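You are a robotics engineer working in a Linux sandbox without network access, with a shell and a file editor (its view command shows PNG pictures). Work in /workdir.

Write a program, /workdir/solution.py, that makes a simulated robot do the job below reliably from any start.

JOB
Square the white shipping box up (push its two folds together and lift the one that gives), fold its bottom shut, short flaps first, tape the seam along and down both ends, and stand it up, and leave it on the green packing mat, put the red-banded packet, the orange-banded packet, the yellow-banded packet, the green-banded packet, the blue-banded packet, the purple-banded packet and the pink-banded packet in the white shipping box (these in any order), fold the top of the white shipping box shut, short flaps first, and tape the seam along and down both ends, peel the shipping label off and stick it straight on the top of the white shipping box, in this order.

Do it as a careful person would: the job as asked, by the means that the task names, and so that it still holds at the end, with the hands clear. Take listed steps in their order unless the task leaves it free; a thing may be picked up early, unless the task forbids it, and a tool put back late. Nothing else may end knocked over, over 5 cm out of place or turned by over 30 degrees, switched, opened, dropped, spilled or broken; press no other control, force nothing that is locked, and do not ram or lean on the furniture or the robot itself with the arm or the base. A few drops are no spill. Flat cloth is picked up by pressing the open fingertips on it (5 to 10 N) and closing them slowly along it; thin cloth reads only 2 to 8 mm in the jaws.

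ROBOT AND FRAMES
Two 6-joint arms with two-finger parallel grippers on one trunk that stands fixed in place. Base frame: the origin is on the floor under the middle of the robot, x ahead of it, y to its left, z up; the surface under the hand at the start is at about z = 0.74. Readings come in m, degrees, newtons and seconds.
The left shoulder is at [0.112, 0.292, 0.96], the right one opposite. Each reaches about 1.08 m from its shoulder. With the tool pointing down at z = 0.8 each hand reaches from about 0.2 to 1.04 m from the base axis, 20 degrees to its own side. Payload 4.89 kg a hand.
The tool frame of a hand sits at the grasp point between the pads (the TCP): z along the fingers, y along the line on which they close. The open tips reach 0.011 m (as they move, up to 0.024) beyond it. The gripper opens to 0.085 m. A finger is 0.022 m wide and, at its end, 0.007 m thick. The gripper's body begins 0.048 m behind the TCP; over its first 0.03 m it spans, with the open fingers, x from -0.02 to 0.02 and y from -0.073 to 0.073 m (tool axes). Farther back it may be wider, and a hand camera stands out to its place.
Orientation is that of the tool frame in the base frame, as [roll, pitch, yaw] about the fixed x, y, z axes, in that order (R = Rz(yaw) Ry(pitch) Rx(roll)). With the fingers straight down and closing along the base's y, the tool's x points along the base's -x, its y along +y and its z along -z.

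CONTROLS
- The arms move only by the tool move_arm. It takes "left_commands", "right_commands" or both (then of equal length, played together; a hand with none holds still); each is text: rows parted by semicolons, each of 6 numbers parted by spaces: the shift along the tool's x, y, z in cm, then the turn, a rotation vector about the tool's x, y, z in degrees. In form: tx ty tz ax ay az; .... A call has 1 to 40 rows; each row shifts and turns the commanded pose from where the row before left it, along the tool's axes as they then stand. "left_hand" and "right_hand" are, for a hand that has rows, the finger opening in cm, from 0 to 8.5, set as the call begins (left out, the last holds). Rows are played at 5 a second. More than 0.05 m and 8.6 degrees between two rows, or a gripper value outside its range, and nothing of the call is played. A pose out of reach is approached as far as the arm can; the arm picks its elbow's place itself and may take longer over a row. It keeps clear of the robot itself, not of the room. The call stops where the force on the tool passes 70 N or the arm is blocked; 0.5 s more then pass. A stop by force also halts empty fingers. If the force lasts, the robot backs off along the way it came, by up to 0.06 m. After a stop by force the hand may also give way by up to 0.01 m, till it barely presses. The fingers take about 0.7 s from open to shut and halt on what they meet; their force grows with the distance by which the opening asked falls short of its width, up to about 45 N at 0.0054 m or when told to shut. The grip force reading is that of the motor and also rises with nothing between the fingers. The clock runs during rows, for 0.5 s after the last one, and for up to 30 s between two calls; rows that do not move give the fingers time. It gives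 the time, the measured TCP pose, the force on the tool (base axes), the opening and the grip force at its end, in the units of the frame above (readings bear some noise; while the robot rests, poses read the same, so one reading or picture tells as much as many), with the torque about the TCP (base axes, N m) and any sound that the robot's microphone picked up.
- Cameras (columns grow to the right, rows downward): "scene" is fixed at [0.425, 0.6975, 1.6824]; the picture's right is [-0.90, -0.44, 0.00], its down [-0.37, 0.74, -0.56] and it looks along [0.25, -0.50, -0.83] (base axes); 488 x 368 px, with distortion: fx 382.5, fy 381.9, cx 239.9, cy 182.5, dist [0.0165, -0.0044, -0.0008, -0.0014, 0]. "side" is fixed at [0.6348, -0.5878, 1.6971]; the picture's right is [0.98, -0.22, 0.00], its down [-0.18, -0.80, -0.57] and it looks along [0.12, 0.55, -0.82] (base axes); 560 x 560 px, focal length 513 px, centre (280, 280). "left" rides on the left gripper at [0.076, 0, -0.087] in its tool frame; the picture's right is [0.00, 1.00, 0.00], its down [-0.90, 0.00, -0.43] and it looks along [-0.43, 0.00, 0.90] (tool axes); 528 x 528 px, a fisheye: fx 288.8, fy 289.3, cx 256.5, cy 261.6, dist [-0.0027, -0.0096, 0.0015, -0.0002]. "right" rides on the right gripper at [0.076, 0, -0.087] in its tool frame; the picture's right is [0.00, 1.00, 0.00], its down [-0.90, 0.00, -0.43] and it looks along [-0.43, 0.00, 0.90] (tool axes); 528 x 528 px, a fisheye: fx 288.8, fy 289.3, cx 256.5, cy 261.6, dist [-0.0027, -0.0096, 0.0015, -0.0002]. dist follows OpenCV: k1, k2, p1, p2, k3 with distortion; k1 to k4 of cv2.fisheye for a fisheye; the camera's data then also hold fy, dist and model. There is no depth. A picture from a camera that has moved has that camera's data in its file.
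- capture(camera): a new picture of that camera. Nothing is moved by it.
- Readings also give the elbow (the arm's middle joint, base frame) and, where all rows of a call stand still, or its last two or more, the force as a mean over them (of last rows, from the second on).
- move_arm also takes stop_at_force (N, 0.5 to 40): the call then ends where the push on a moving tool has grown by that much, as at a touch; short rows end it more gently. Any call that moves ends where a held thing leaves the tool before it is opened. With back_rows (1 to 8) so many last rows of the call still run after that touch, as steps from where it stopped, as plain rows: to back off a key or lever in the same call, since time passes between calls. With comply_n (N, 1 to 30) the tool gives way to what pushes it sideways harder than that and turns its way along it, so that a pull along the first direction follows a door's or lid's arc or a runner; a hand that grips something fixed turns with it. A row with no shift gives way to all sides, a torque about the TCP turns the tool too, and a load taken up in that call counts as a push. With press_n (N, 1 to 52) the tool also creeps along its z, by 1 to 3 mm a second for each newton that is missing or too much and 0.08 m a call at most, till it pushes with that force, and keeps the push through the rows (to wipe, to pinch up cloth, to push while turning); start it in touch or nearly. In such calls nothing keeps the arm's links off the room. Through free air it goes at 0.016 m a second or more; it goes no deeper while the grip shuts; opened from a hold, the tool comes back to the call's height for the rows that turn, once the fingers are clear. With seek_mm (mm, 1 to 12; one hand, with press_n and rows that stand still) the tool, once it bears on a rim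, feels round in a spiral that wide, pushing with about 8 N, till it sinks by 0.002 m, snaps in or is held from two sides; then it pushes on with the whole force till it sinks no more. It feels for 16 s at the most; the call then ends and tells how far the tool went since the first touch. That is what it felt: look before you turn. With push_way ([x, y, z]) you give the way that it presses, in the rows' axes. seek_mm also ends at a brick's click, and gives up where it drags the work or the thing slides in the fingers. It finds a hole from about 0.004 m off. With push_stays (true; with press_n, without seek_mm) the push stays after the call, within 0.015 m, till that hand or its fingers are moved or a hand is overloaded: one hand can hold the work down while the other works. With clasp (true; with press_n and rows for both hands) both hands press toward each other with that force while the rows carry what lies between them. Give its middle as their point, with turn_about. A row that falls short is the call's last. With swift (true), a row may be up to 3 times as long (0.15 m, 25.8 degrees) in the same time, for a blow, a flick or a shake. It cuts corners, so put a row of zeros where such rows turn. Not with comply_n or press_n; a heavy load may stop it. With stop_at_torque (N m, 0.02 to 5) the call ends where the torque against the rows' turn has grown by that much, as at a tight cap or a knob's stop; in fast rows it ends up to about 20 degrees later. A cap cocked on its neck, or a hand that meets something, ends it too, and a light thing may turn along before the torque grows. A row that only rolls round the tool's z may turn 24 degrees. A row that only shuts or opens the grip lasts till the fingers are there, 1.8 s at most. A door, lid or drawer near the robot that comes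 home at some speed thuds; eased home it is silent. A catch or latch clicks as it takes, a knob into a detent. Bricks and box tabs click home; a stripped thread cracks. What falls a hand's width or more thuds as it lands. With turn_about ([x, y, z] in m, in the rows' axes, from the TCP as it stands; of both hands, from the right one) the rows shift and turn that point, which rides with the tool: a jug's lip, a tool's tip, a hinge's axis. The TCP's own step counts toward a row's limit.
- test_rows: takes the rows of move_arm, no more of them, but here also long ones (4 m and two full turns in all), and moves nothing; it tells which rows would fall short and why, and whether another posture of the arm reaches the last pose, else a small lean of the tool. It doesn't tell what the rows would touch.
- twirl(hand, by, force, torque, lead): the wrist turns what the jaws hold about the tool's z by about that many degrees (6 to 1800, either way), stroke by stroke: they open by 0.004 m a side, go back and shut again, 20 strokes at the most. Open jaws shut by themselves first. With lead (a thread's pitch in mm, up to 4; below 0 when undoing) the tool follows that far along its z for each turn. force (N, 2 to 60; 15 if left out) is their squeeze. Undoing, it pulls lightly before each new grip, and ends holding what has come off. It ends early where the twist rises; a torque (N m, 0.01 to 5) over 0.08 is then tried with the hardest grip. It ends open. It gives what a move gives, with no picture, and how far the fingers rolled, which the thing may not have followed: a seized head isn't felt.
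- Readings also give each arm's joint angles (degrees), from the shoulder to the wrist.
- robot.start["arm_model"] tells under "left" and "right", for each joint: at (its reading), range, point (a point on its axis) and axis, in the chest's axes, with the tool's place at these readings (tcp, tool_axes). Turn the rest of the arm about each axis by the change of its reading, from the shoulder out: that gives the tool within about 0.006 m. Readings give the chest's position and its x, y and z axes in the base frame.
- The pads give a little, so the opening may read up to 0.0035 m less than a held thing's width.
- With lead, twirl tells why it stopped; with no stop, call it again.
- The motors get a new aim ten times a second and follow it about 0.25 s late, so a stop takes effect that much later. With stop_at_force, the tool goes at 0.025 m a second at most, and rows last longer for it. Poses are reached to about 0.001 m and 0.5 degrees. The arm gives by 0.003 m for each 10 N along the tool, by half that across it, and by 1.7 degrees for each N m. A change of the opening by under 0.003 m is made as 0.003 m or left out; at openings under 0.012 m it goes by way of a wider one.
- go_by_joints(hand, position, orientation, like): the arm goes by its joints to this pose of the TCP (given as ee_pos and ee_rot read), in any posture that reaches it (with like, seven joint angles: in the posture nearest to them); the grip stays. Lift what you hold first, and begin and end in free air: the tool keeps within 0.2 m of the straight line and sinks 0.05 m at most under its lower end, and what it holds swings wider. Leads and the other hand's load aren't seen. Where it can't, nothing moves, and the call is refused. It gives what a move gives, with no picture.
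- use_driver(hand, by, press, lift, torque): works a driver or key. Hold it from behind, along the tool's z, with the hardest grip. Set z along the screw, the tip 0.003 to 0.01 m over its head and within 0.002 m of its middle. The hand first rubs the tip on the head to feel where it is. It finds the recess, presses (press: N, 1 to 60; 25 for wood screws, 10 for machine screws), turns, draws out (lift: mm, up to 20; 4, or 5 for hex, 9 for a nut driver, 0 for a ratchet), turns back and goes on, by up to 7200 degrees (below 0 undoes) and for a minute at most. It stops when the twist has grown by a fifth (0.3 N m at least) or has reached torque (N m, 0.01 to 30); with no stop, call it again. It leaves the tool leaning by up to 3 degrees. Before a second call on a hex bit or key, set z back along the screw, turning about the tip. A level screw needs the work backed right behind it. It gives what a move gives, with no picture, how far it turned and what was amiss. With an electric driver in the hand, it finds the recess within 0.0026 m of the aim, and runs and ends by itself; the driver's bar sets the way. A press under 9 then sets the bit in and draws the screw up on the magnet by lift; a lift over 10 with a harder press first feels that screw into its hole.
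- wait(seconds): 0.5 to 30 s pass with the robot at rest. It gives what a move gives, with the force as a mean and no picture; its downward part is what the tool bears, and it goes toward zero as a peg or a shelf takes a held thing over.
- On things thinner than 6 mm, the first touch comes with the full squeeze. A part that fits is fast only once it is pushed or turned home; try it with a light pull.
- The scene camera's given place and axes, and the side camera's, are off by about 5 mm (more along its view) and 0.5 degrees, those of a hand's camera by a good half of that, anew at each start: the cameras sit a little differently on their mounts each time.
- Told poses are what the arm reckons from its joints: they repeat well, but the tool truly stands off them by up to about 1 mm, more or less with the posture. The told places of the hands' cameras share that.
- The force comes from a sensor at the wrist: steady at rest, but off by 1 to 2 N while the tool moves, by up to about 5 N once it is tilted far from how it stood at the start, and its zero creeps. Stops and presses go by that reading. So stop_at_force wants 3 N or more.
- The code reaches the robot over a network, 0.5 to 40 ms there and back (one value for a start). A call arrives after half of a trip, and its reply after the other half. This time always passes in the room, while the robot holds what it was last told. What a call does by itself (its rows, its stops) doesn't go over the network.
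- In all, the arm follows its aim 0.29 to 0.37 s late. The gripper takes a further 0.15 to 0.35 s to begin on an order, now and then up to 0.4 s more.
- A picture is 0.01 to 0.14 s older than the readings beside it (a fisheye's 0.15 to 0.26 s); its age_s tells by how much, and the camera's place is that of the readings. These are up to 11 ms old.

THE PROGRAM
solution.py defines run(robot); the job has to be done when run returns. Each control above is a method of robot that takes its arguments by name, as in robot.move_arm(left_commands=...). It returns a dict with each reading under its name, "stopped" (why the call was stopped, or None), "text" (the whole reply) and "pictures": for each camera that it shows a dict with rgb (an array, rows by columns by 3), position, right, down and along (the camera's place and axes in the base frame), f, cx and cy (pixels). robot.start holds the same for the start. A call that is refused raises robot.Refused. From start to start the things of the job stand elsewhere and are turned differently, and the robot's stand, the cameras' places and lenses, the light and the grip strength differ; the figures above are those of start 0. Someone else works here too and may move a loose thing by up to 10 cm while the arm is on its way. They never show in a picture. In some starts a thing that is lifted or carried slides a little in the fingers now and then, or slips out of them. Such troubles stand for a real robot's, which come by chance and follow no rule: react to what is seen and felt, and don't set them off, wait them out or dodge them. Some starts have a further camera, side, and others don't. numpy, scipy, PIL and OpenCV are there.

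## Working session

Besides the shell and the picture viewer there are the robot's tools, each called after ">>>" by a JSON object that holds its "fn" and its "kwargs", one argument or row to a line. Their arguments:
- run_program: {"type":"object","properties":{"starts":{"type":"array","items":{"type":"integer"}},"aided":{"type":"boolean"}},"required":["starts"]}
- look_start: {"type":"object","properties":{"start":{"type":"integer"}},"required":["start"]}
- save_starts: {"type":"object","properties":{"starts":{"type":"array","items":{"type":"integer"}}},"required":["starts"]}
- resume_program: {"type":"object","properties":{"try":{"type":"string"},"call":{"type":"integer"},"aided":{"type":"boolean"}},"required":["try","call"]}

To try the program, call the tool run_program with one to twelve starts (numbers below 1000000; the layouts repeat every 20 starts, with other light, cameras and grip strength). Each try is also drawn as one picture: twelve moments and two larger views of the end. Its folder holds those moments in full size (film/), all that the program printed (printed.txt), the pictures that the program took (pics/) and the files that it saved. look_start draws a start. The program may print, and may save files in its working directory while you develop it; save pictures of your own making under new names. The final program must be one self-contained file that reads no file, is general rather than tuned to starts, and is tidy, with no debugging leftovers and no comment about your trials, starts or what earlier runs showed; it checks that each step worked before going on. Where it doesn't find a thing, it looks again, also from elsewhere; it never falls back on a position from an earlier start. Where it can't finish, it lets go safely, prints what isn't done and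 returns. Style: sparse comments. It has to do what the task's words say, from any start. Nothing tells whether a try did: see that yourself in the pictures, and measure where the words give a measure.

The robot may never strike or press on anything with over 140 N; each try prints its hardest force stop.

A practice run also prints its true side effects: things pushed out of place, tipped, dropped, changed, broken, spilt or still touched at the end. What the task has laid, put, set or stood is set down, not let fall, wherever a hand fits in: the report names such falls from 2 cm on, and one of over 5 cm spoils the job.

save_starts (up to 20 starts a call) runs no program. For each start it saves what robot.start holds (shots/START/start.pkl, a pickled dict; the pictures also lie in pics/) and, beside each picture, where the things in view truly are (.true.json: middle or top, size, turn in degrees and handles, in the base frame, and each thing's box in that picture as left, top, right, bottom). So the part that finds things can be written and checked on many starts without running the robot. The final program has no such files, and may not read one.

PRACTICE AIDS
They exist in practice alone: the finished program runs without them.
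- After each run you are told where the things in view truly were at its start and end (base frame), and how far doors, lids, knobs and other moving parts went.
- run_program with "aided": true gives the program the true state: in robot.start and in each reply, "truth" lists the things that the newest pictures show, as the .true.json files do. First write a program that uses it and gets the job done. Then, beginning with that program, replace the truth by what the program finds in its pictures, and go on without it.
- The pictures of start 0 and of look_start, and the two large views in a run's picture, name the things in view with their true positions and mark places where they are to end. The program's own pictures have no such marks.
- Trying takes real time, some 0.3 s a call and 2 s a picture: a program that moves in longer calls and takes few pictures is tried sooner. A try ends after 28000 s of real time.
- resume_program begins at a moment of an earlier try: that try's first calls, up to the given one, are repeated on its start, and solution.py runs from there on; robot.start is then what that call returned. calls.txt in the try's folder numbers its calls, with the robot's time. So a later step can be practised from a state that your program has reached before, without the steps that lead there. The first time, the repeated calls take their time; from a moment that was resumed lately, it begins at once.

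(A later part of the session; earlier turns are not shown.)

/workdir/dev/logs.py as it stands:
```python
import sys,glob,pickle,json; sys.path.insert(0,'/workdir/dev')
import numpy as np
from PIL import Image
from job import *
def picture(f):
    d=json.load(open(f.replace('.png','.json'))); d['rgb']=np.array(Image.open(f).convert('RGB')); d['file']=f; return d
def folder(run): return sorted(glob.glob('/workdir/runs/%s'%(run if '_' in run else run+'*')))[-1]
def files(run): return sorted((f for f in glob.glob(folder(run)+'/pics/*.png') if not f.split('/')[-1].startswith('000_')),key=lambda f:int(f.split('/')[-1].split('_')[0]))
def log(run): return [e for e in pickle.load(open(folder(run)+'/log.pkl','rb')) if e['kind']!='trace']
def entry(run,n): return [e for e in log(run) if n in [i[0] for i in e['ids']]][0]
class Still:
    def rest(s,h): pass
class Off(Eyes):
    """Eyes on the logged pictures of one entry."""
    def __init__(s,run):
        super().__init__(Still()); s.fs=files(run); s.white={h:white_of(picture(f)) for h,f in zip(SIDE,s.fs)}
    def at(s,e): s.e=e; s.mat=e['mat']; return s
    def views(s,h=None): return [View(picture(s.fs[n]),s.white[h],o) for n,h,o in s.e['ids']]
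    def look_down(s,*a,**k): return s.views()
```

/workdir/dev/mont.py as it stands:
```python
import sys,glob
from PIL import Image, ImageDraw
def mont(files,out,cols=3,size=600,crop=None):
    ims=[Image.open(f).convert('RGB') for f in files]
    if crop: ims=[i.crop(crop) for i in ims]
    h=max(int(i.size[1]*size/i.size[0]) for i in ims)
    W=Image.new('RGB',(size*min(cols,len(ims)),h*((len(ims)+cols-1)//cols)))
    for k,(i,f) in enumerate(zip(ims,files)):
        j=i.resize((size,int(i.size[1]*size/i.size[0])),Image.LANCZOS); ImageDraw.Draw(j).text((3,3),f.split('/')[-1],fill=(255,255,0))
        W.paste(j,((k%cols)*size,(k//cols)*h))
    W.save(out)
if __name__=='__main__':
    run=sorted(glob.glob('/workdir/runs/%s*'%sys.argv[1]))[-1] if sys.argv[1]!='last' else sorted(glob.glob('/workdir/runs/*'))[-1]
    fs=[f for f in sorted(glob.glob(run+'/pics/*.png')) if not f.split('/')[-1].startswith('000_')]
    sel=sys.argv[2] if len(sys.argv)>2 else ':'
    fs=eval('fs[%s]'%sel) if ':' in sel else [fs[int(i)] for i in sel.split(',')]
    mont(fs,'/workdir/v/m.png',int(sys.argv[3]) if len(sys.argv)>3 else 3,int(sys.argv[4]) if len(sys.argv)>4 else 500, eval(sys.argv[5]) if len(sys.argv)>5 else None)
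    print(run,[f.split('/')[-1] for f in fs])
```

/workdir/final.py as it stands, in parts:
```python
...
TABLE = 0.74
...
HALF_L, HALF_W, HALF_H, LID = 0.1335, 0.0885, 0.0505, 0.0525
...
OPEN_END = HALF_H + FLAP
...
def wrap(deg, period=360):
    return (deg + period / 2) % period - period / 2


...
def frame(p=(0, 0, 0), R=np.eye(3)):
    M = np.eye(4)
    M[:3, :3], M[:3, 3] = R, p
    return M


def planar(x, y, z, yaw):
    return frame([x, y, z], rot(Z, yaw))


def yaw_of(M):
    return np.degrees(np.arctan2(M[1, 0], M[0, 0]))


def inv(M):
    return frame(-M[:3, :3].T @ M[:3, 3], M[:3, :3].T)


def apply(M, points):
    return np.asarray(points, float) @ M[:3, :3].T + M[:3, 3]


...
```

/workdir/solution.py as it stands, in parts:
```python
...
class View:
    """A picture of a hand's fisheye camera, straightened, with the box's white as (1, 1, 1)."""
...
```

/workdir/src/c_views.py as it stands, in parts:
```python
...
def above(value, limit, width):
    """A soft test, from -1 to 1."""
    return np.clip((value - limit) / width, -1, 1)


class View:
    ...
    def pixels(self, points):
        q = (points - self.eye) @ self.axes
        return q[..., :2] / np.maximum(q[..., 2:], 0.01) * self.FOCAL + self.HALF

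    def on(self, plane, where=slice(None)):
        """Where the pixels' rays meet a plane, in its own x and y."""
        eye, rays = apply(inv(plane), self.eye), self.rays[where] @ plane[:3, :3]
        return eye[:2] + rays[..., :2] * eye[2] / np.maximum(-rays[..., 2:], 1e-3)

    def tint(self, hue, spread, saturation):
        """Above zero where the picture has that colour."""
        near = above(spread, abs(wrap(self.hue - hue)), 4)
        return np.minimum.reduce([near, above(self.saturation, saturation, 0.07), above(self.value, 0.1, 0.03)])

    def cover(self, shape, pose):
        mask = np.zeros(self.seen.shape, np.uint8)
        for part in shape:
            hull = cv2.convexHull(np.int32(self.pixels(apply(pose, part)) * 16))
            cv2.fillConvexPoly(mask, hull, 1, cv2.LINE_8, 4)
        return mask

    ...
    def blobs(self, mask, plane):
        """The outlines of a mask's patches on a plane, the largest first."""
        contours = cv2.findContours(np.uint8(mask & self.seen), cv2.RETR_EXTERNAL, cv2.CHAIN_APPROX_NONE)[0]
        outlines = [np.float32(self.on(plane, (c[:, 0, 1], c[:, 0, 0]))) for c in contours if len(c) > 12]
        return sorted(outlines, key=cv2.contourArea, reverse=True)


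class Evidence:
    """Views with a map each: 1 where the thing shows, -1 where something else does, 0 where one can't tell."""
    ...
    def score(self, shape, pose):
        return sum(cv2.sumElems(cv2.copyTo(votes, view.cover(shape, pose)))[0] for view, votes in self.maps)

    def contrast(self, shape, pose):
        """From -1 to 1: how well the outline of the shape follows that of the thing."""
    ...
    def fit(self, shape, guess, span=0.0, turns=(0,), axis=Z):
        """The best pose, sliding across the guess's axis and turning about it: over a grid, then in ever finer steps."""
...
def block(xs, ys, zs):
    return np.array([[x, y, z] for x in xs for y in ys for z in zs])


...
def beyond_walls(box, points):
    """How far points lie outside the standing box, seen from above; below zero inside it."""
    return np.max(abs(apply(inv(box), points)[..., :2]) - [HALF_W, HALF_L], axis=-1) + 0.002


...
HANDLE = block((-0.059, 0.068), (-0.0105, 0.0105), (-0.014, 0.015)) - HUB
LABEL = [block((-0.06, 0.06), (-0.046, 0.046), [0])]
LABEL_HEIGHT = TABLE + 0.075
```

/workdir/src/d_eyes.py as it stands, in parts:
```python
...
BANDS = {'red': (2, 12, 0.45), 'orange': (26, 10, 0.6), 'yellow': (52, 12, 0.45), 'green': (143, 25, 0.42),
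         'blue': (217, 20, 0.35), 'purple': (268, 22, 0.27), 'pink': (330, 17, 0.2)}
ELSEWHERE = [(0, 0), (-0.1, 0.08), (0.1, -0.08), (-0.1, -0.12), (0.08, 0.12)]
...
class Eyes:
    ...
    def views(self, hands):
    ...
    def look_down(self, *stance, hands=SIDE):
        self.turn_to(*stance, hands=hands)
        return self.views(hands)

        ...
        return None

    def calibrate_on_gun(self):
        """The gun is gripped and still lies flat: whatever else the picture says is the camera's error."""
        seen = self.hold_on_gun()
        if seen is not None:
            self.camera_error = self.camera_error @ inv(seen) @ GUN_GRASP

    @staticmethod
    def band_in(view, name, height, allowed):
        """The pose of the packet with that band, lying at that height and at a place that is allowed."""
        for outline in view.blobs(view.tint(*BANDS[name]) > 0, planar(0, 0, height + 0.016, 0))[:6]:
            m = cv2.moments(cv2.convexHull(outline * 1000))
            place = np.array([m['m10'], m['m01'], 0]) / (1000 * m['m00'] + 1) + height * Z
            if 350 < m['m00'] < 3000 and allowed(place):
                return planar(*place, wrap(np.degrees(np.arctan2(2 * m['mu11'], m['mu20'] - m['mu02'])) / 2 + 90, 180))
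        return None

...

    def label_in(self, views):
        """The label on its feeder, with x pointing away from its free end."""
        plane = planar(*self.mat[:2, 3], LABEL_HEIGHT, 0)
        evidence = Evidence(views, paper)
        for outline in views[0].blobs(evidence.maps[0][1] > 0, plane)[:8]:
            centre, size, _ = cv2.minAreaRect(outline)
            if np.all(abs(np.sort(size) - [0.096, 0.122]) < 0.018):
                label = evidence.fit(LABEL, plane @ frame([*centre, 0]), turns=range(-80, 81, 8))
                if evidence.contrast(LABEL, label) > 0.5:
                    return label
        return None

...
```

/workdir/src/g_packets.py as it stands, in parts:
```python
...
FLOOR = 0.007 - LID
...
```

```bash
cd /workdir && cat > /tmp/q.py <<'E'
import sys; sys.path.insert(0,'/workdir/dev')
from logs import *
for run in ['073_start300','073_start307','073_start318','073_start319','073_start313']:
    L=[e for e in log(run) if e['kind']=='find_packets']
    print(run,[e['ids'][0][0] for e in L])
    e=L[-1]
    for n,t in e['truth'].items():
        if 'packet' in n: print('  ',n,{k:t[k] for k in t if k in('centre','yaw','tilt','size','foot_top_z')})
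E
python3 /tmp/q.py
```

```text
073_start300 [57, 63, 74, 85, 98, 109, 120]
   red-banded packet {'centre': [0.691, 0.095, 0.755], 'size': [0.094, 0.043, 0.02], 'yaw': 92.0, 'tilt': 160, 'foot_top_z': [0.735, 0.774]}
   orange-banded packet {'centre': [0.639, 0.349, 0.749], 'size': [0.094, 0.043, 0.02], 'yaw': -15.0, 'tilt': 160, 'foot_top_z': [0.732, 0.766]}
   yellow-banded packet {'centre': [0.722, -0.003, 0.757], 'size': [0.094, 0.043, 0.02], 'yaw': -36.0, 'tilt': 0, 'foot_top_z': [0.747, 0.768]}
   green-banded packet {'centre': [0.806, 0.352, 0.749], 'size': [0.094, 0.043, 0.02], 'yaw': -89.0, 'tilt': 160, 'foot_top_z': [0.732, 0.766]}
   blue-banded packet {'centre': [0.741, 0.121, 0.757], 'size': [0.094, 0.043, 0.02], 'yaw': -93.0, 'tilt': 0, 'foot_top_z': [0.747, 0.768]}
   purple-banded packet {'centre': [0.745, 0.141, 0.778], 'size': [0.094, 0.043, 0.02], 'yaw': -90.0, 'tilt': 0, 'foot_top_z': [0.767, 0.788]}
   pink-banded packet {'centre': [0.676, 0.433, 0.749], 'size': [0.094, 0.043, 0.02], 'yaw': -20.0, 'tilt': 160, 'foot_top_z': [0.732, 0.766]}
073_start307 [58, 69, 82, 93, 104, 115, 126, 137, 148, 160, 170, 180, 190, 200, 210, 220, 230, 240, 250, 260, 270]
   red-banded packet {'centre': [0.725, 0.265, 0.749], 'size': [0.094, 0.043, 0.02], 'yaw': -86.0, 'tilt': 160, 'foot_top_z': [0.732, 0.766]}
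   orange-banded packet {'centre': [0.891, 0.204, 0.75], 'size': [0.094, 0.043, 0.02], 'yaw': 170.0, 'tilt': 172, 'foot_top_z': [0.737, 0.763]}
   yellow-banded packet {'centre': [0.807, 0.068, 0.756], 'size': [0.094, 0.043, 0.02], 'yaw': -88.0, 'tilt': 3, 'foot_top_z': [0.743, 0.769]}
   green-banded packet {'centre': [1.017, 0.321, 0.75], 'size': [0.094, 0.043, 0.02], 'yaw': -175.0, 'tilt': 0, 'foot_top_z': [0.74, 0.761]}
   blue-banded packet {'centre': [0.849, 0.109, 0.757], 'size': [0.094, 0.043, 0.02], 'yaw': 97.0, 'tilt': 0, 'foot_top_z': [0.747, 0.768]}
   purple-banded packet {'centre': [0.768, 0.306, 0.749], 'size': [0.094, 0.043, 0.02], 'yaw': -81.0, 'tilt': 160, 'foot_top_z': [0.732, 0.766]}
   pink-banded packet {'centre': [0.816, 0.351, 0.749], 'size': [0.094, 0.043, 0.02], 'yaw': -59.0, 'tilt': 160, 'foot_top_z': [0.732, 0.766]}
073_start318 [59, 70, 81, 92, 103, 116, 127, 138, 148]
   red-banded packet {'centre': [0.708, 0.169, 0.757], 'size': [0.094, 0.043, 0.02], 'yaw': 94.0, 'tilt': 0, 'foot_top_z': [0.747, 0.768]}
   orange-banded packet {'centre': [0.531, 0.359, 0.749], 'size': [0.094, 0.043, 0.02], 'yaw': 152.0, 'tilt': 160, 'foot_top_z': [0.732, 0.766]}
   yellow-banded packet {'centre': [0.644, 0.439, 0.749], 'size': [0.094, 0.043, 0.02], 'yaw': -90.0, 'tilt': 160, 'foot_top_z': [0.732, 0.766]}
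   green-banded packet {'centre': [0.702, 0.055, 0.757], 'size': [0.094, 0.043, 0.02], 'yaw': -88.0, 'tilt': 0, 'foot_top_z': [0.747, 0.768]}
   blue-banded packet {'centre': [0.616, 0.1, 0.752], 'size': [0.094, 0.043, 0.02], 'yaw': -129.0, 'tilt': 160, 'foot_top_z': [0.735, 0.769]}
   purple-banded packet {'centre': [0.588, 0.264, 0.749], 'size': [0.094, 0.043, 0.02], 'yaw': -177.0, 'tilt': 160, 'foot_top_z': [0.732, 0.766]}
   pink-banded packet {'centre': [0.663, 0.18, 0.757], 'size': [0.094, 0.043, 0.02], 'yaw': -87.0, 'tilt': 0, 'foot_top_z': [0.747, 0.768]}
073_start319 [56, 63, 78, 89, 100, 108, 119, 130, 141, 150, 161, 170, 181, 192]
   red-banded packet {'centre': [0.798, 0.044, 0.757], 'size': [0.094, 0.043, 0.02], 'yaw': -90.0, 'tilt': 0, 'foot_top_z': [0.747, 0.768]}
   orange-banded packet {'centre': [0.68, 0.333, 0.749], 'size': [0.094, 0.043, 0.02], 'yaw': -105.0, 'tilt': 160, 'foot_top_z': [0.732, 0.766]}
   yellow-banded packet {'centre': [0.78, 0.332, 0.75], 'size': [0.094, 0.043, 0.02], 'yaw': 75.0, 'tilt': 0, 'foot_top_z': [0.74, 0.761]}
   green-banded packet {'centre': [0.721, 0.308, 0.749], 'size': [0.094, 0.043, 0.02], 'yaw': -105.0, 'tilt': 160, 'foot_top_z': [0.732, 0.766]}
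   blue-banded packet {'centre': [0.803, -0.065, 0.757], 'size': [0.094, 0.043, 0.02], 'yaw': 92.0, 'tilt': 0, 'foot_top_z': [0.747, 0.768]}
   purple-banded packet {'centre': [0.867, 0.154, 0.749], 'size': [0.094, 0.043, 0.02], 'yaw': 148.0, 'tilt': 160, 'foot_top_z': [0.732, 0.766]}
   pink-banded packet {'centre': [0.692, -0.001, 0.755], 'size': [0.094, 0.043, 0.02], 'yaw': 92.0, 'tilt': 160, 'foot_top_z': [0.735, 0.774]}
073_start313 [58, 69, 80, 91, 104, 115, 126, 140, 151, 159]
   red-banded packet {'centre': [0.079, 0.243, 0.01], 'size': [0.094, 0.043, 0.02], 'yaw': 39.0, 'tilt': 0, 'foot_top_z': [0.0, 0.021]}
   orange-banded packet {'centre': [0.696, -0.031, 0.757], 'size': [0.094, 0.043, 0.02], 'yaw': 88.0, 'tilt': 0, 'foot_top_z': [0.747, 0.768]}
   yellow-banded packet {'centre': [0.611, -0.11, 0.757], 'size': [0.094, 0.043, 0.02], 'yaw': 58.0, 'tilt': 3, 'foot_top_z': [0.744, 0.77]}
   green-banded packet {'centre': [0.696, -0.129, 0.757], 'size': [0.094, 0.043, 0.02], 'yaw': -84.0, 'tilt': 0, 'foot_top_z': [0.747, 0.768]}
   blue-banded packet {'centre': [0.727, -0.068, 0.767], 'size': [0.094, 0.043, 0.02], 'yaw': -91.0, 'tilt': 90, 'foot_top_z': [0.743, 0.791]}
   purple-banded packet {'centre': [0.517, 0.382, 0.01], 'size': [0.094, 0.043, 0.02], 'yaw': -62.0, 'tilt': 0, 'foot_top_z': [0.0, 0.021]}
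   pink-banded packet {'centre': [0.94, 0.45, 0.749], 'size': [0.094, 0.043, 0.02], 'yaw': -102.0, 'tilt': 160, 'foot_top_z': [0.732, 0.766]}
```

```bash
cd /workdir && cat > /tmp/q.py <<'E'
import sys; sys.path.insert(0,'/workdir/dev')
from logs import *
from mont import mont
mont([files('073_start300')[120],files('073_start307')[270],files('073_start319')[192],files('073_start319')[193]],'/workdir/v/m.png',2,700)
E
python3 /tmp/q.py
```

```text
Traceback (most recent call last):
  File "/tmp/q.py", line 4, in <module>
    mont([files('073_start300')[120],files('073_start307')[270],files('073_start319')[192],files('073_start319')[193]],'/workdir/v/m.png',2,700)
                                                                                           ~~~~~~~~~~~~~~~~~~~~~^^^^^
IndexError: list index out of range
```

View /workdir/v/m.png

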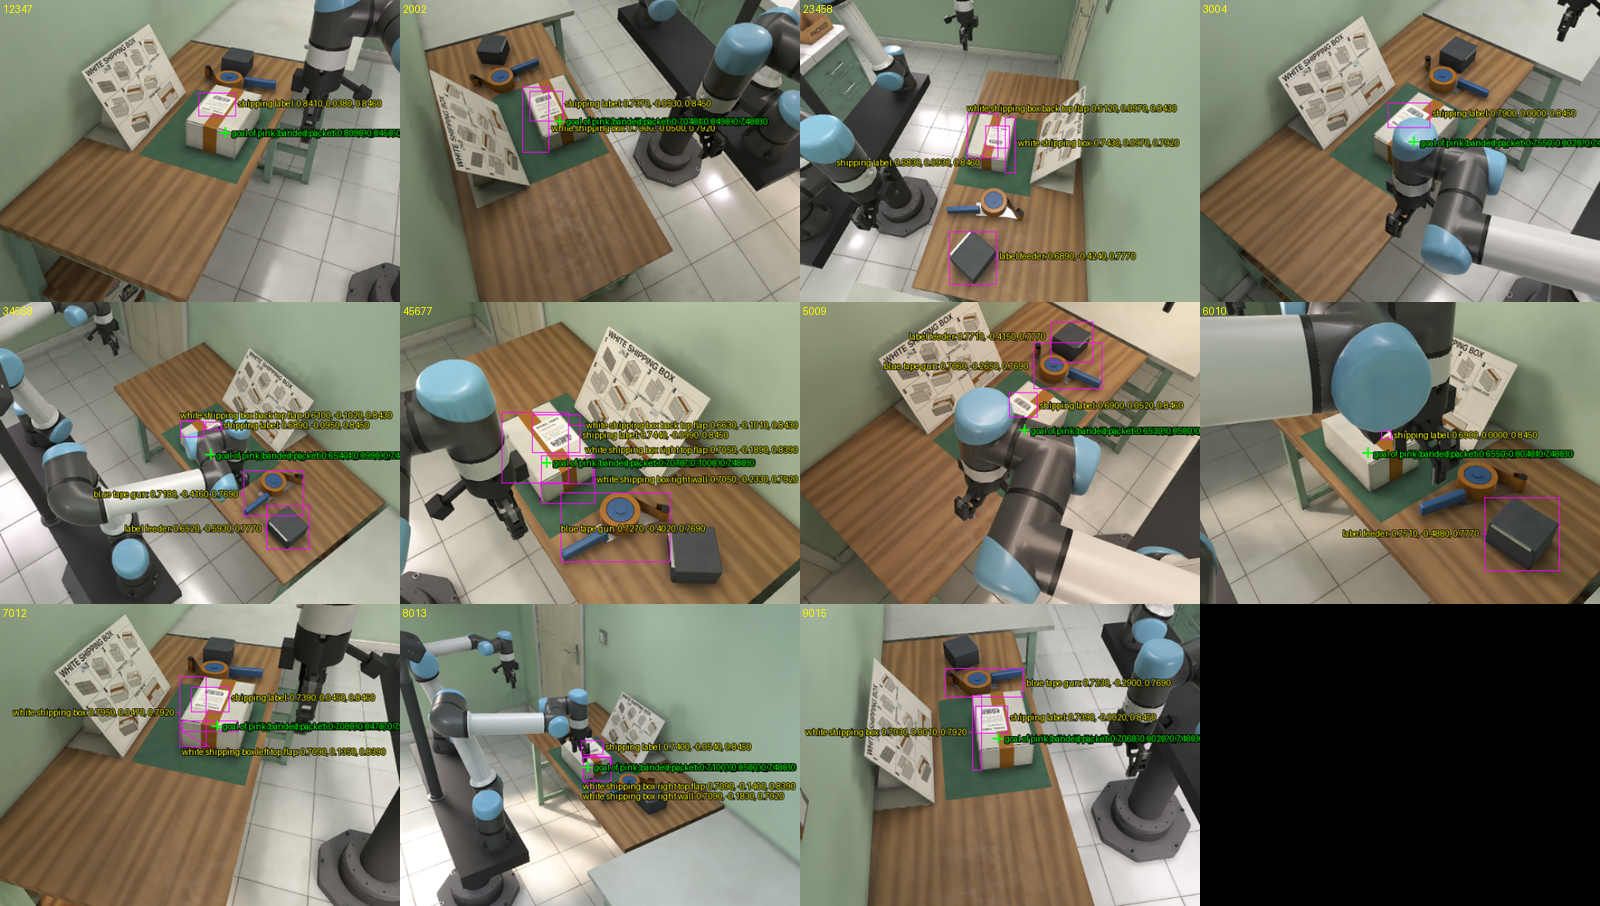

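```bash
cd /workdir && cat > /tmp/q.py <<'E'
import sys; sys.path.insert(0,'/workdir/dev')
from logs import *
from mont import mont
mont([files('073_start300')[113],files('073_start307')[263],files('073_start319')[185],files('073_start319')[186]],'/workdir/v/m.png',2,700)
E
python3 /tmp/q.py
```

```text
(no output)
```

View /workdir/v/m.png

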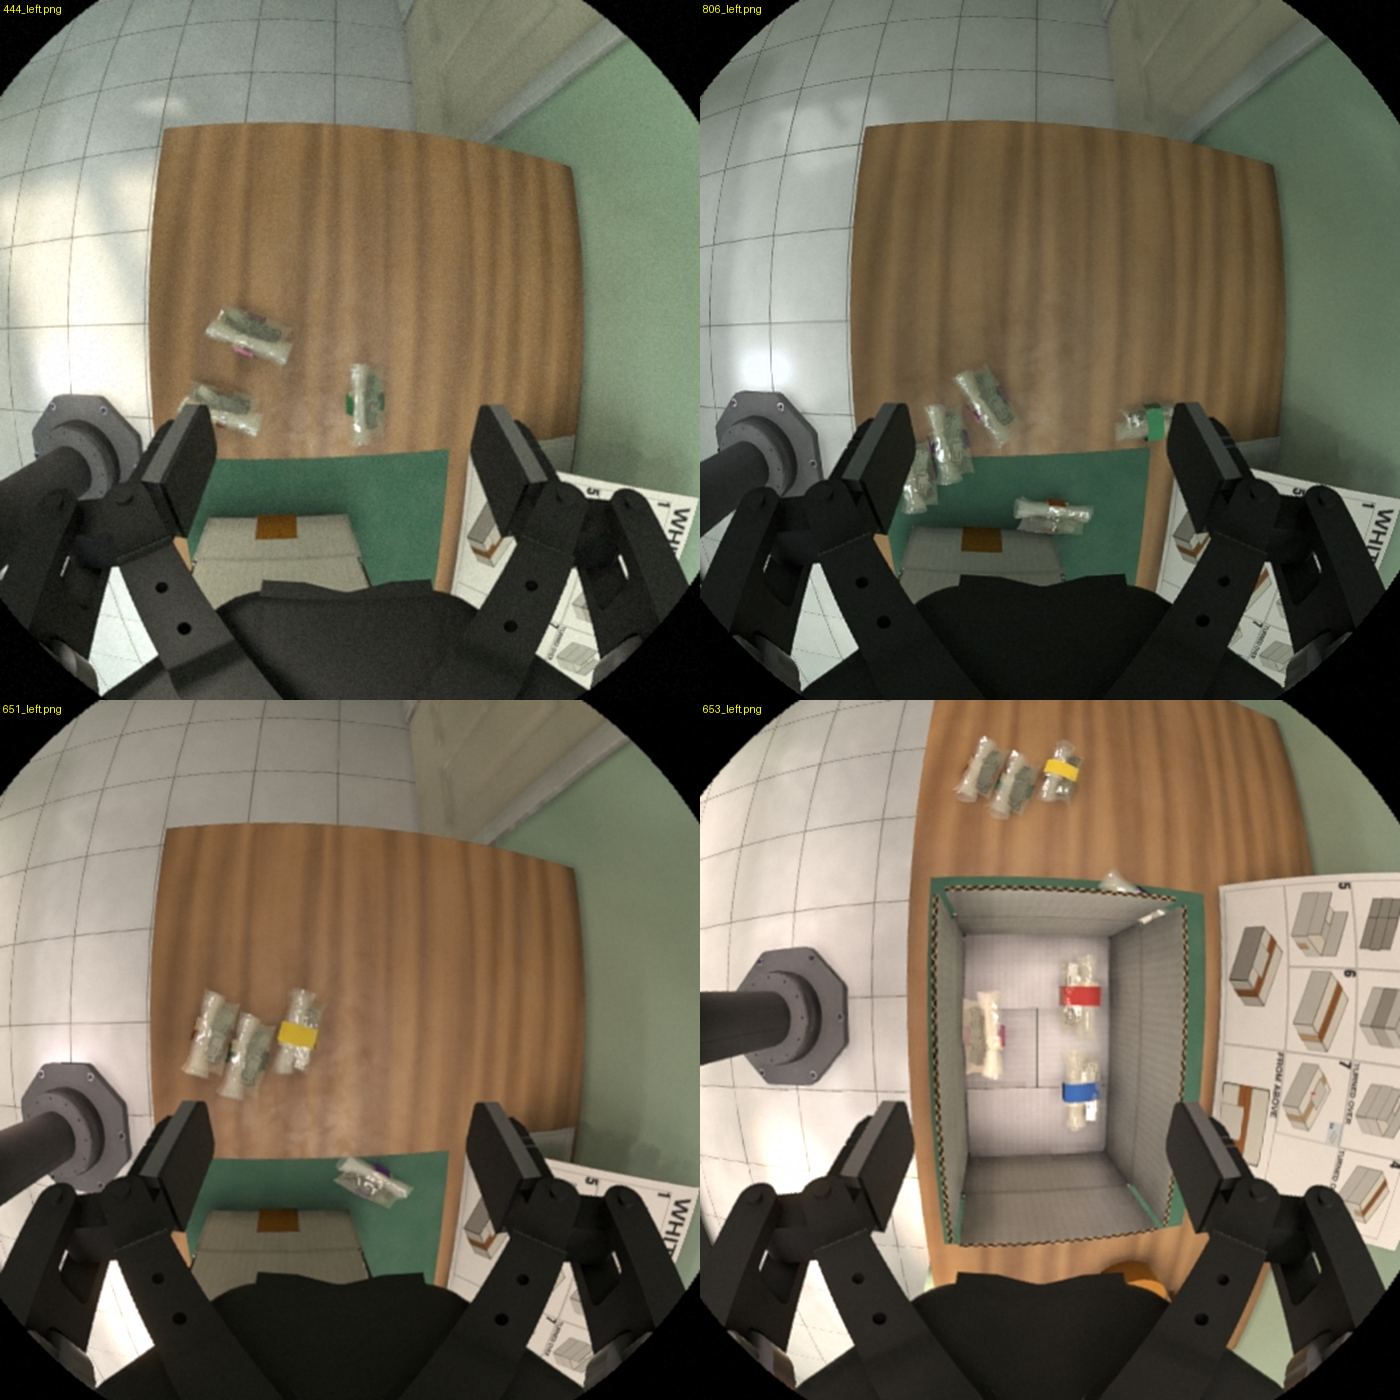

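```bash
cd /workdir
cat > dev/pk.py <<'E'
import sys; sys.path.insert(0,'/workdir/dev')
from logs import *
import os
def looks(run):
    """(picture number, view, box, mat, truth, names) of every look for packets"""
    o=Off(run); L=log(run); last=-1
    for e in L:
        ids=[i[0] for i in e['ids']]
        if e['kind'] in('find_packets','packet_below'):
            for n in range(last+1,ids[-1]+1):
                op=e['ids'][0][2]
                yield dict(kind=e['kind'],k=n-last-1,n=n,view=lambda n=n,op=op: View(picture(o.fs[n]),o.white['left'],op),box=e['args'][-1],mat=e['mat'],truth={k.split('-')[0]:t for k,t in e['truth'].items() if 'packet' in k},names=e['args'][0],eyes=o)
        last=max(ids+[last])
RUNS=sorted(os.path.basename(r) for r in glob.glob('/workdir/runs/073_*'))
E
cat > /tmp/q.py <<'E'
import sys; sys.path.insert(0,'/workdir/dev')
from pk import *
ims=[]
for run,n in [('073_start300',113),('073_start307',263),('073_start319',185),('073_start318',141),('073_start319',186),('073_start300',114),('073_start313',153),('073_start306',195)]:
    l=[l for l in looks(run) if l['n']==n]
    if not l: print('no',run,n); continue
    l=l[0]; v=l['view'](); print(run,n,l['k'])
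    a=np.uint8(np.clip(v.rgb*200,0,255))[170:530,170:530]
    s=cv2.applyColorMap(np.uint8(np.clip(v.saturation*500,0,255)),cv2.COLORMAP_TURBO)[170:530,170:530,::-1]
    ims.append(np.vstack([a,s]))
Image.fromarray(np.vstack([np.hstack(ims[:4]),np.hstack(ims[4:8])])).save('/workdir/v/m.png')
E
python3 /tmp/q.py
```

```text
073_start300 113 0
073_start307 263 0
073_start319 185 0
073_start318 141 0
073_start319 186 1
073_start300 114 1
073_start313 153 1
073_start306 195 5
```

View /workdir/v/m.png

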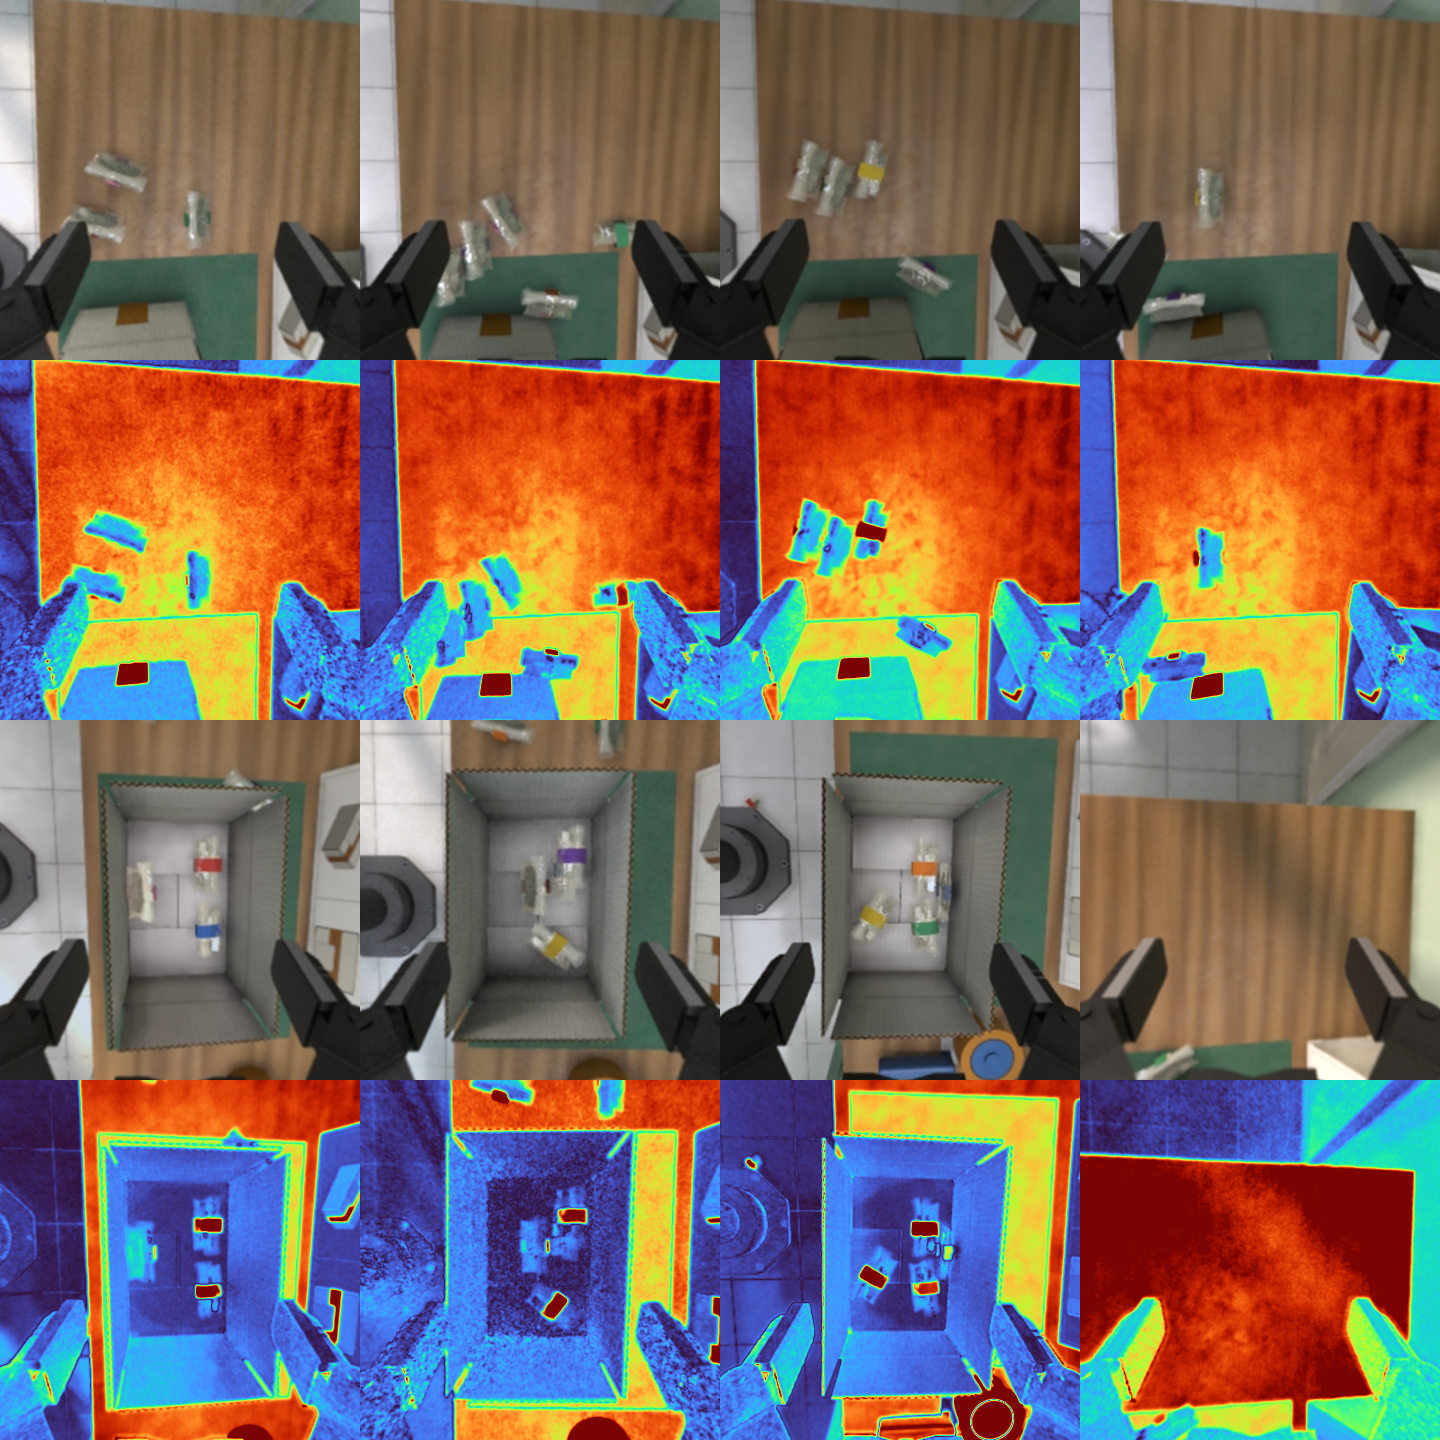

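```bash
cd /workdir && python3 - <<'E'
import re
p='src/d_eyes.py'; s=open(p).read()
a=s.index("    @staticmethod\n    def band_in"); b=s.index("    def label_in")
new='''    def packet_ground(self, view, box, side):
        """Where a picture shows places for a packet: round the box (side 1) or on its floor (side -1)."""
        walls = [np.max(abs(view.on(box @ frame(z * Z))) - [HALF_W, HALF_L], axis=-1)
                 for z in np.linspace(FLOOR + BAND_HEIGHT, OPEN_END, 6)]
        x, y = cv2.split(view.on(self.mat @ frame(BAND_HEIGHT * Z)))
        free = (abs(x - 0.08) < 0.3) & (abs(y - 0.27) < 0.47) & ((x < 0.19) | (y > 0.24))
        return free & np.all(side * np.array(walls) > 0.005, axis=0)

    @staticmethod
    def band_in(view, name, height, ground):
        """The pose of the packet with that band."""
        for outline in view.blobs(view.tint(*BANDS[name]) > 0, planar(0, 0, height + BAND_HEIGHT, 0))[:8]:
            m = cv2.moments(cv2.convexHull(outline * 1000))
            if 350 < m['m00'] < 3000:
                place = np.array([m['m10'], m['m01'], 0]) / (1000 * m['m00']) + height * Z
                column, row = view.pixels(place + BAND_HEIGHT * Z).astype(int)
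                if ground[row, column]:
                    return planar(*place, wrap(np.degrees(np.arctan2(2 * m['mu11'], m['mu20'] - m['mu02'])) / 2 + 90, 180))
        return None

    @staticmethod
    def wrapper_in(view, votes, height):
        """The pose of a packet that lies on its band."""
        evidence = Evidence([view], lambda _: votes)
        patches = cv2.morphologyEx(np.uint8(votes > 0), cv2.MORPH_OPEN, np.ones((7, 7), np.uint8))
        for outline in view.blobs(patches > 0, planar(0, 0, height + 0.01, 0))[:4]:
            if 0.0012 < cv2.contourArea(outline) < 0.009:
                pose = evidence.fit(WRAPPER, planar(*outline.mean(0), height, 0), 0.03, range(-90, 90, 15))
                if evidence.score(WRAPPER, pose) > 0.45 * view.cover(WRAPPER, pose).sum() and evidence.contrast(WRAPPER, pose) > 0.3:
                    return pose
        return None

    def packets_in(self, view, box, side):
        """By their bands; one that shows none goes by the name None."""
        ground, height = self.packet_ground(view, box, side), TABLE if side > 0 else box[2, 3] + FLOOR
        poses = {name: self.band_in(view, name, height, ground) for name in BANDS}
        for pose in poses.values():
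            if pose is not None:
                ground &= view.cover(WRAPPER, pose) == 0
        if side > 0:
            votes = np.minimum(above(0.22, view.saturation, 0.06), view.on(self.mat)[..., 0] > -0.178)
        else:
            yellowness = cv2.GaussianBlur(1 - view.rgb[..., 2] / (view.rgb[..., 1] + 0.01), (0, 0), 1.5)
            votes = above(yellowness, np.percentile(np.append(yellowness[ground & view.seen], 0), 25) + 0.05, 0.025)
        poses[None] = self.wrapper_in(view, votes * ground, height)
        return {name: pose for name, pose in poses.items() if pose is not None}

    def find_packets(self, names, box):
        """Beside the mat, then in the box, then farther round."""
        places = [apply(self.mat, [0.03 + x, 0.37 + y, 0]) for x, y in ELSEWHERE + [(0.1, -0.3), (-0.22, -0.3)]]
        found = {}
        for place in [places[0], box[:3, 3] - LID * Z] + places[1:]:
            side = np.sign(beyond_walls(box, place))
            view, = self.look_down(place, 0.44, 0.02, 0.06 * (side > 0), hands=['left'])
            found.update(self.packets_in(view, [name for name in names if name not in found], box, side))
            if len(found) == len(names):
                break
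        return found

    def packet_below(self, name, packet, box):
        return self.packets_in(self.views(['left'])[0], [name], box, np.sign(beyond_walls(box, packet[:3, 3]))).get(name)

'''
open(p,'w').write(s[:a]+new+s[b:])
p='src/c_views.py'; s=open(p).read()
s=s.replace("LABEL = [block","WRAPPER = [block((-0.047, 0.047), (-0.02, 0.02), (0.006, 0.014))]\nBAND_HEIGHT = 0.016\nLABEL = [block")
open(p,'w').write(s)
E
cat > dev/pktest.py <<'E'
import sys,time; sys.path.insert(0,'/workdir/dev')
from pk import *
from multiprocessing import Pool
def work(run):
    out=[]; seen=set()
    for l in looks(run):
        key=(l['kind'],l['k'],tuple((n,tuple(np.round(t['centre'],2))) for n,t in sorted(l['truth'].items())),l['n'] if l['kind']=='packet_below' else 0)
        if key in seen: continue
        seen.add(key)
        v=l['view'](); e=l['eyes']; e.mat=l['mat']; box=l['box']
        if l['kind']=='find_packets': side=-1 if l['k']==1 else 1
        else:
            t=l['truth'].get(l['names']); side=1 if t is None else np.sign(beyond_walls(box,np.array(t['centre'])))
        t0=time.process_time(); r=e.packets_in(v,box,side); dt=time.process_time()-t0
        out.append(dict(run=run[-3:],n=l['n'],kind=l['kind'],k=l['k'],side=side,r=r,truth=l['truth'],box=box,mat=l['mat'],dt=dt))
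    return out
if __name__=='__main__':
    cv2.setNumThreads(0)
    R=sum(Pool(8).map(work,sys.argv[1:] or RUNS),[]); pickle.dump(R,open('/tmp/pk.pkl','wb'))
    print(len(R),'looks, time',np.percentile([r['dt'] for r in R],[50,100]).round(2))
    errs={1:[],-1:[]}; got={}
    for r in R:
        for n,t in r['truth'].items():
            if t['tilt']>60 and t['centre'][2]>.7 and r['kind']=='find_packets': got.setdefault((r['run'],n,tuple((apply(inv(r['box']),t['centre'])[:2]*20).round()*50),t['tilt']),set())
        for n,p in r['r'].items():
            if n is None:
                m,t=min(r['truth'].items(),key=lambda kt:np.linalg.norm(kt[1]['centre'][:2]-p[:2,3]),default=(None,None))
            else: m,t=n,r['truth'].get(n)
            d=99 if t is None else np.linalg.norm(t['centre'][:2]-p[:2,3])
            if d>.02 or (n is None and t['tilt']<60): print('FALSE' if d>.02 else 'upright',r['run'],r['n'],r['kind'][:4],r['k'],n,m,round(d*1000),(apply(inv(r['mat']),p[:3,3])[:2]*1000).round())
            elif n is None:
                T=planar(*t['centre'],t['yaw']); errs[r['side']].append([*apply(inv(T),p[:3,3])[:2]*1000,wrap(yaw_of(p)-t['yaw'],180)])
            if d<=.02 and t['tilt']>60 and r['kind']=='find_packets': got[(r['run'],m,tuple((apply(inv(r['box']),t['centre'])[:2]*20).round()*50),t['tilt'])].add(r['k'] if n is None else 'b%d'%r['k'])
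    for s in errs: print(s,len(errs[s]),len(errs[s]) and np.percentile(np.abs(errs[s]),[50,90,100],axis=0).round(1).tolist())
    for k,v in got.items(): print(k[0],k[1],[int(x) for x in k[2]],k[3],v or 'NEVER')
E
python3 dev/pktest.py 2>&1 | tail -120
```

```text
FALSE 306 123 find 4 None green 51 [-88. 193.]
FALSE 306 125 find 6 None green 45 [-82. 196.]
FALSE 306 126 find 7 None orange 39 [-100.  190.]
FALSE 306 127 pack 0 orange orange 22 [-146.  199.]
FALSE 306 132 find 2 None green 45 [-80. 193.]
FALSE 306 134 find 4 None orange 50 [-90. 193.]
FALSE 306 136 find 6 None green 38 [-75. 198.]
FALSE 306 137 find 7 None orange 41 [-99. 191.]
FALSE 307 70 pack 0 None blue 211 [-30. 658.]
FALSE 307 89 find 3 None purple 29 [-101.  247.]
FALSE 307 92 find 6 None orange 144 [337. 243.]
FALSE 307 111 find 3 None purple 27 [-104.  249.]
FALSE 307 114 find 6 None orange 271 [341. 244.]
FALSE 307 122 find 3 None purple 28 [-104.  247.]
FALSE 307 125 find 6 None orange 269 [338. 244.]
FALSE 307 133 find 3 None purple 24 [-100.  248.]
FALSE 307 144 find 3 None purple 26 [-102.  246.]
FALSE 307 150 pack 0 None red 27 [-103.  234.]
FALSE 307 156 find 3 None purple 25 [-104.  249.]
FALSE 308 55 pack 0 None yellow 22 [142. 252.]
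FALSE 308 77 find 2 None purple 25 [-139.  231.]
FALSE 308 79 find 4 None purple 27 [-141.  231.]
FALSE 308 81 find 6 None green 200 [340. 242.]
FALSE 308 82 find 7 None purple 30 [-142.  234.]
FALSE 308 88 find 2 None purple 26 [-142.  229.]
FALSE 308 92 find 6 None green 200 [341. 242.]
FALSE 308 93 find 7 None purple 28 [-143.  231.]
FALSE 308 100 find 2 None purple 26 [-140.  231.]
FALSE 308 104 find 6 None red 375 [341. 242.]
FALSE 308 105 find 7 None purple 29 [-142.  233.]
FALSE 313 68 find 6 None green 161 [337. 243.]
FALSE 313 79 find 6 None green 162 [338. 243.]
FALSE 313 90 find 6 None green 163 [340. 244.]
FALSE 313 92 pack 0 None pink 266 [-25. 659.]
FALSE 313 99 find 2 pink pink 21 [307. 465.]
FALSE 313 101 find 4 pink pink 20 [307. 465.]
FALSE 313 103 find 6 None green 164 [340. 244.]
FALSE 313 110 find 2 pink pink 21 [307. 465.]
FALSE 313 114 find 6 None yellow 196 [339. 244.]
FALSE 313 119 find 0 yellow yellow 177 [-36. 164.]
FALSE 313 121 find 2 pink pink 21 [307. 465.]
FALSE 313 123 find 4 pink pink 20 [307. 465.]
FALSE 313 125 find 6 None pink 228 [337. 244.]
FALSE 313 139 find 6 None pink 298 [338. 243.]
FALSE 313 150 find 6 None pink 298 [338. 243.]
FALSE 318 69 find 6 None green 153 [312. 264.]
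FALSE 318 70 find 7 None green 173 [328. 250.]
FALSE 318 80 find 6 None green 151 [310. 263.]
FALSE 318 81 find 7 None green 173 [327. 250.]
FALSE 318 91 find 6 None green 153 [312. 263.]
FALSE 318 92 find 7 None green 170 [323. 249.]
FALSE 318 102 find 6 None green 156 [316. 264.]
FALSE 318 103 find 7 None green 172 [326. 249.]
FALSE 318 115 find 6 None green 154 [314. 264.]
FALSE 318 116 find 7 None green 173 [328. 250.]
FALSE 318 117 pack 0 None yellow 193 [ 50. 680.]
FALSE 318 126 find 6 None green 152 [312. 264.]
FALSE 318 127 find 7 None green 173 [328. 250.]
FALSE 318 137 find 6 None red 363 [314. 264.]
FALSE 318 138 find 7 None red 366 [325. 249.]
FALSE 318 147 find 6 None red 358 [312. 263.]
FALSE 318 148 find 7 None red 366 [329. 250.]
FALSE 319 77 find 6 None yellow 106 [313. 252.]
FALSE 319 78 find 7 None yellow 116 [325. 253.]
FALSE 319 79 pack 0 None purple 297 [-119.  655.]
FALSE 319 88 find 6 None yellow 101 [308. 251.]
FALSE 319 89 find 7 None yellow 111 [320. 252.]
FALSE 319 99 find 6 None yellow 91 [310. 252.]
FALSE 319 100 find 7 None yellow 99 [321. 252.]
FALSE 319 107 find 6 None yellow 196 [313. 252.]
FALSE 319 108 find 7 None yellow 205 [324. 253.]
FALSE 319 118 find 6 None yellow 192 [313. 252.]
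FALSE 319 119 find 7 None yellow 204 [327. 254.]
FALSE 319 146 find 3 None orange 24 [-57. 356.]
FALSE 319 149 find 6 None purple 252 [315. 252.]
FALSE 319 150 find 7 None purple 262 [325. 254.]
FALSE 319 165 find 2 None orange 21 [-97. 375.]
FALSE 319 166 find 3 None orange 20 [-100.  367.]
FALSE 319 169 find 6 None purple 250 [313. 252.]
FALSE 319 170 find 7 None purple 264 [327. 254.]
1 126 [[2.4, 1.2, 2.0], [6.0, 4.7, 6.5], [16.2, 19.5, 85.5]]
-1 3 [[3.8, 6.4, 1.0], [3.9, 6.5, 2.0], [4.0, 6.5, 2.2]]
300 red [0, 0] 160 NEVER
300 orange [-50, 250] 160 {2, 3}
300 pink [-50, 350] 160 {0}
300 green [100, 300] 160 {3, 5}
303 red [0, 250] 160 {0, 2, 4}
303 red [0, 300] 160 {0, 2, 4, 7}
306 orange [-100, 150] 160 {4, 6}
306 green [0, 200] 160 {0}
307 red [-50, 200] 160 {2, 4, 6, 7}
307 purple [0, 250] 160 {0, 2, 3}
307 red [-100, 200] 160 {4, 7}
307 purple [-50, 250] 160 {7}
307 pink [50, 300] 160 {0}
307 pink [0, 300] 160 {0, 2}
307 orange [100, 150] 172 {0, 6}
308 pink [-100, 250] 160 {2, 3, 4, 6}
308 purple [-50, 200] 169 NEVER
313 blue [50, 0] 118 NEVER
313 blue [50, 0] 110 NEVER
313 pink [350, 450] 160 {'b4'}
313 blue [50, 0] 90 NEVER
313 pink [300, 550] 160 NEVER
313 pink [250, 550] 160 NEVER
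318 orange [-100, 250] 160 NEVER
318 purple [-50, 150] 160 {4}
318 blue [0, 0] 171 NEVER
318 blue [-50, 0] 177 NEVER
318 yellow [0, 350] 160 {0, 3}
318 blue [-50, 0] 160 NEVER
319 orange [0, 350] 160 {0, 3}
319 purple [100, 150] 160 {0, 3}
319 green [200, 250] 160 NEVER
319 green [150, 300] 160 {5}
319 green [150, 300] 179 {4, 5}
319 pink [-50, 0] 160 {1}
319 orange [-50, 350] 160 {2}
319 green [0, 300] 160 {4}
319 green [-50, 300] 160 {4}
```

```bash
cd /workdir && cat > dev/pkshow.py <<'E'
import sys; sys.path.insert(0,'/workdir/dev')
from pk import *
import job
ims=[]; keep={}
_w=Eyes.wrapper_in
def w(view,votes,h): keep['v']=votes*view.seen; return _w(view,votes,h)
Eyes.wrapper_in=staticmethod(w)
for a in sys.argv[1:]:
    run,n=a.split(':'); n=int(n); run=run if '_' in run else '073_start'+run
    l=[l for l in looks(run) if l['n']==n][0]; v=l['view'](); e=l['eyes']; e.mat=l['mat']
    r=e.packets_in(v,l['box'],-1 if l['k']==1 else 1)
    a=np.uint8(np.clip(v.rgb*230,0,255)); s=np.dstack([np.uint8(127+127*keep['v'])]*3).copy()
    for im in (s,):
        for t in l['truth'].values(): cv2.polylines(im,[np.int32(v.pixels(apply(planar(*t['centre'],t['yaw']),block((-.047,.047),(-.02,.02),[0])[[0,1,3,2]])))],True,(0,255,0))
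        if None in r: cv2.polylines(im,[np.int32(v.pixels(apply(r[None],block((-.047,.047),(-.02,.02),[.01])[[0,1,3,2]])))],True,(255,0,0))
    ims.append(np.vstack([a[200:540,170:530],s[200:540,170:530]]))
Image.fromarray(np.hstack(ims)).save('/workdir/v/m.png')
E
python3 dev/pkshow.py 300:114 318:142 308:88 318:145
```

```text
(no output)
```

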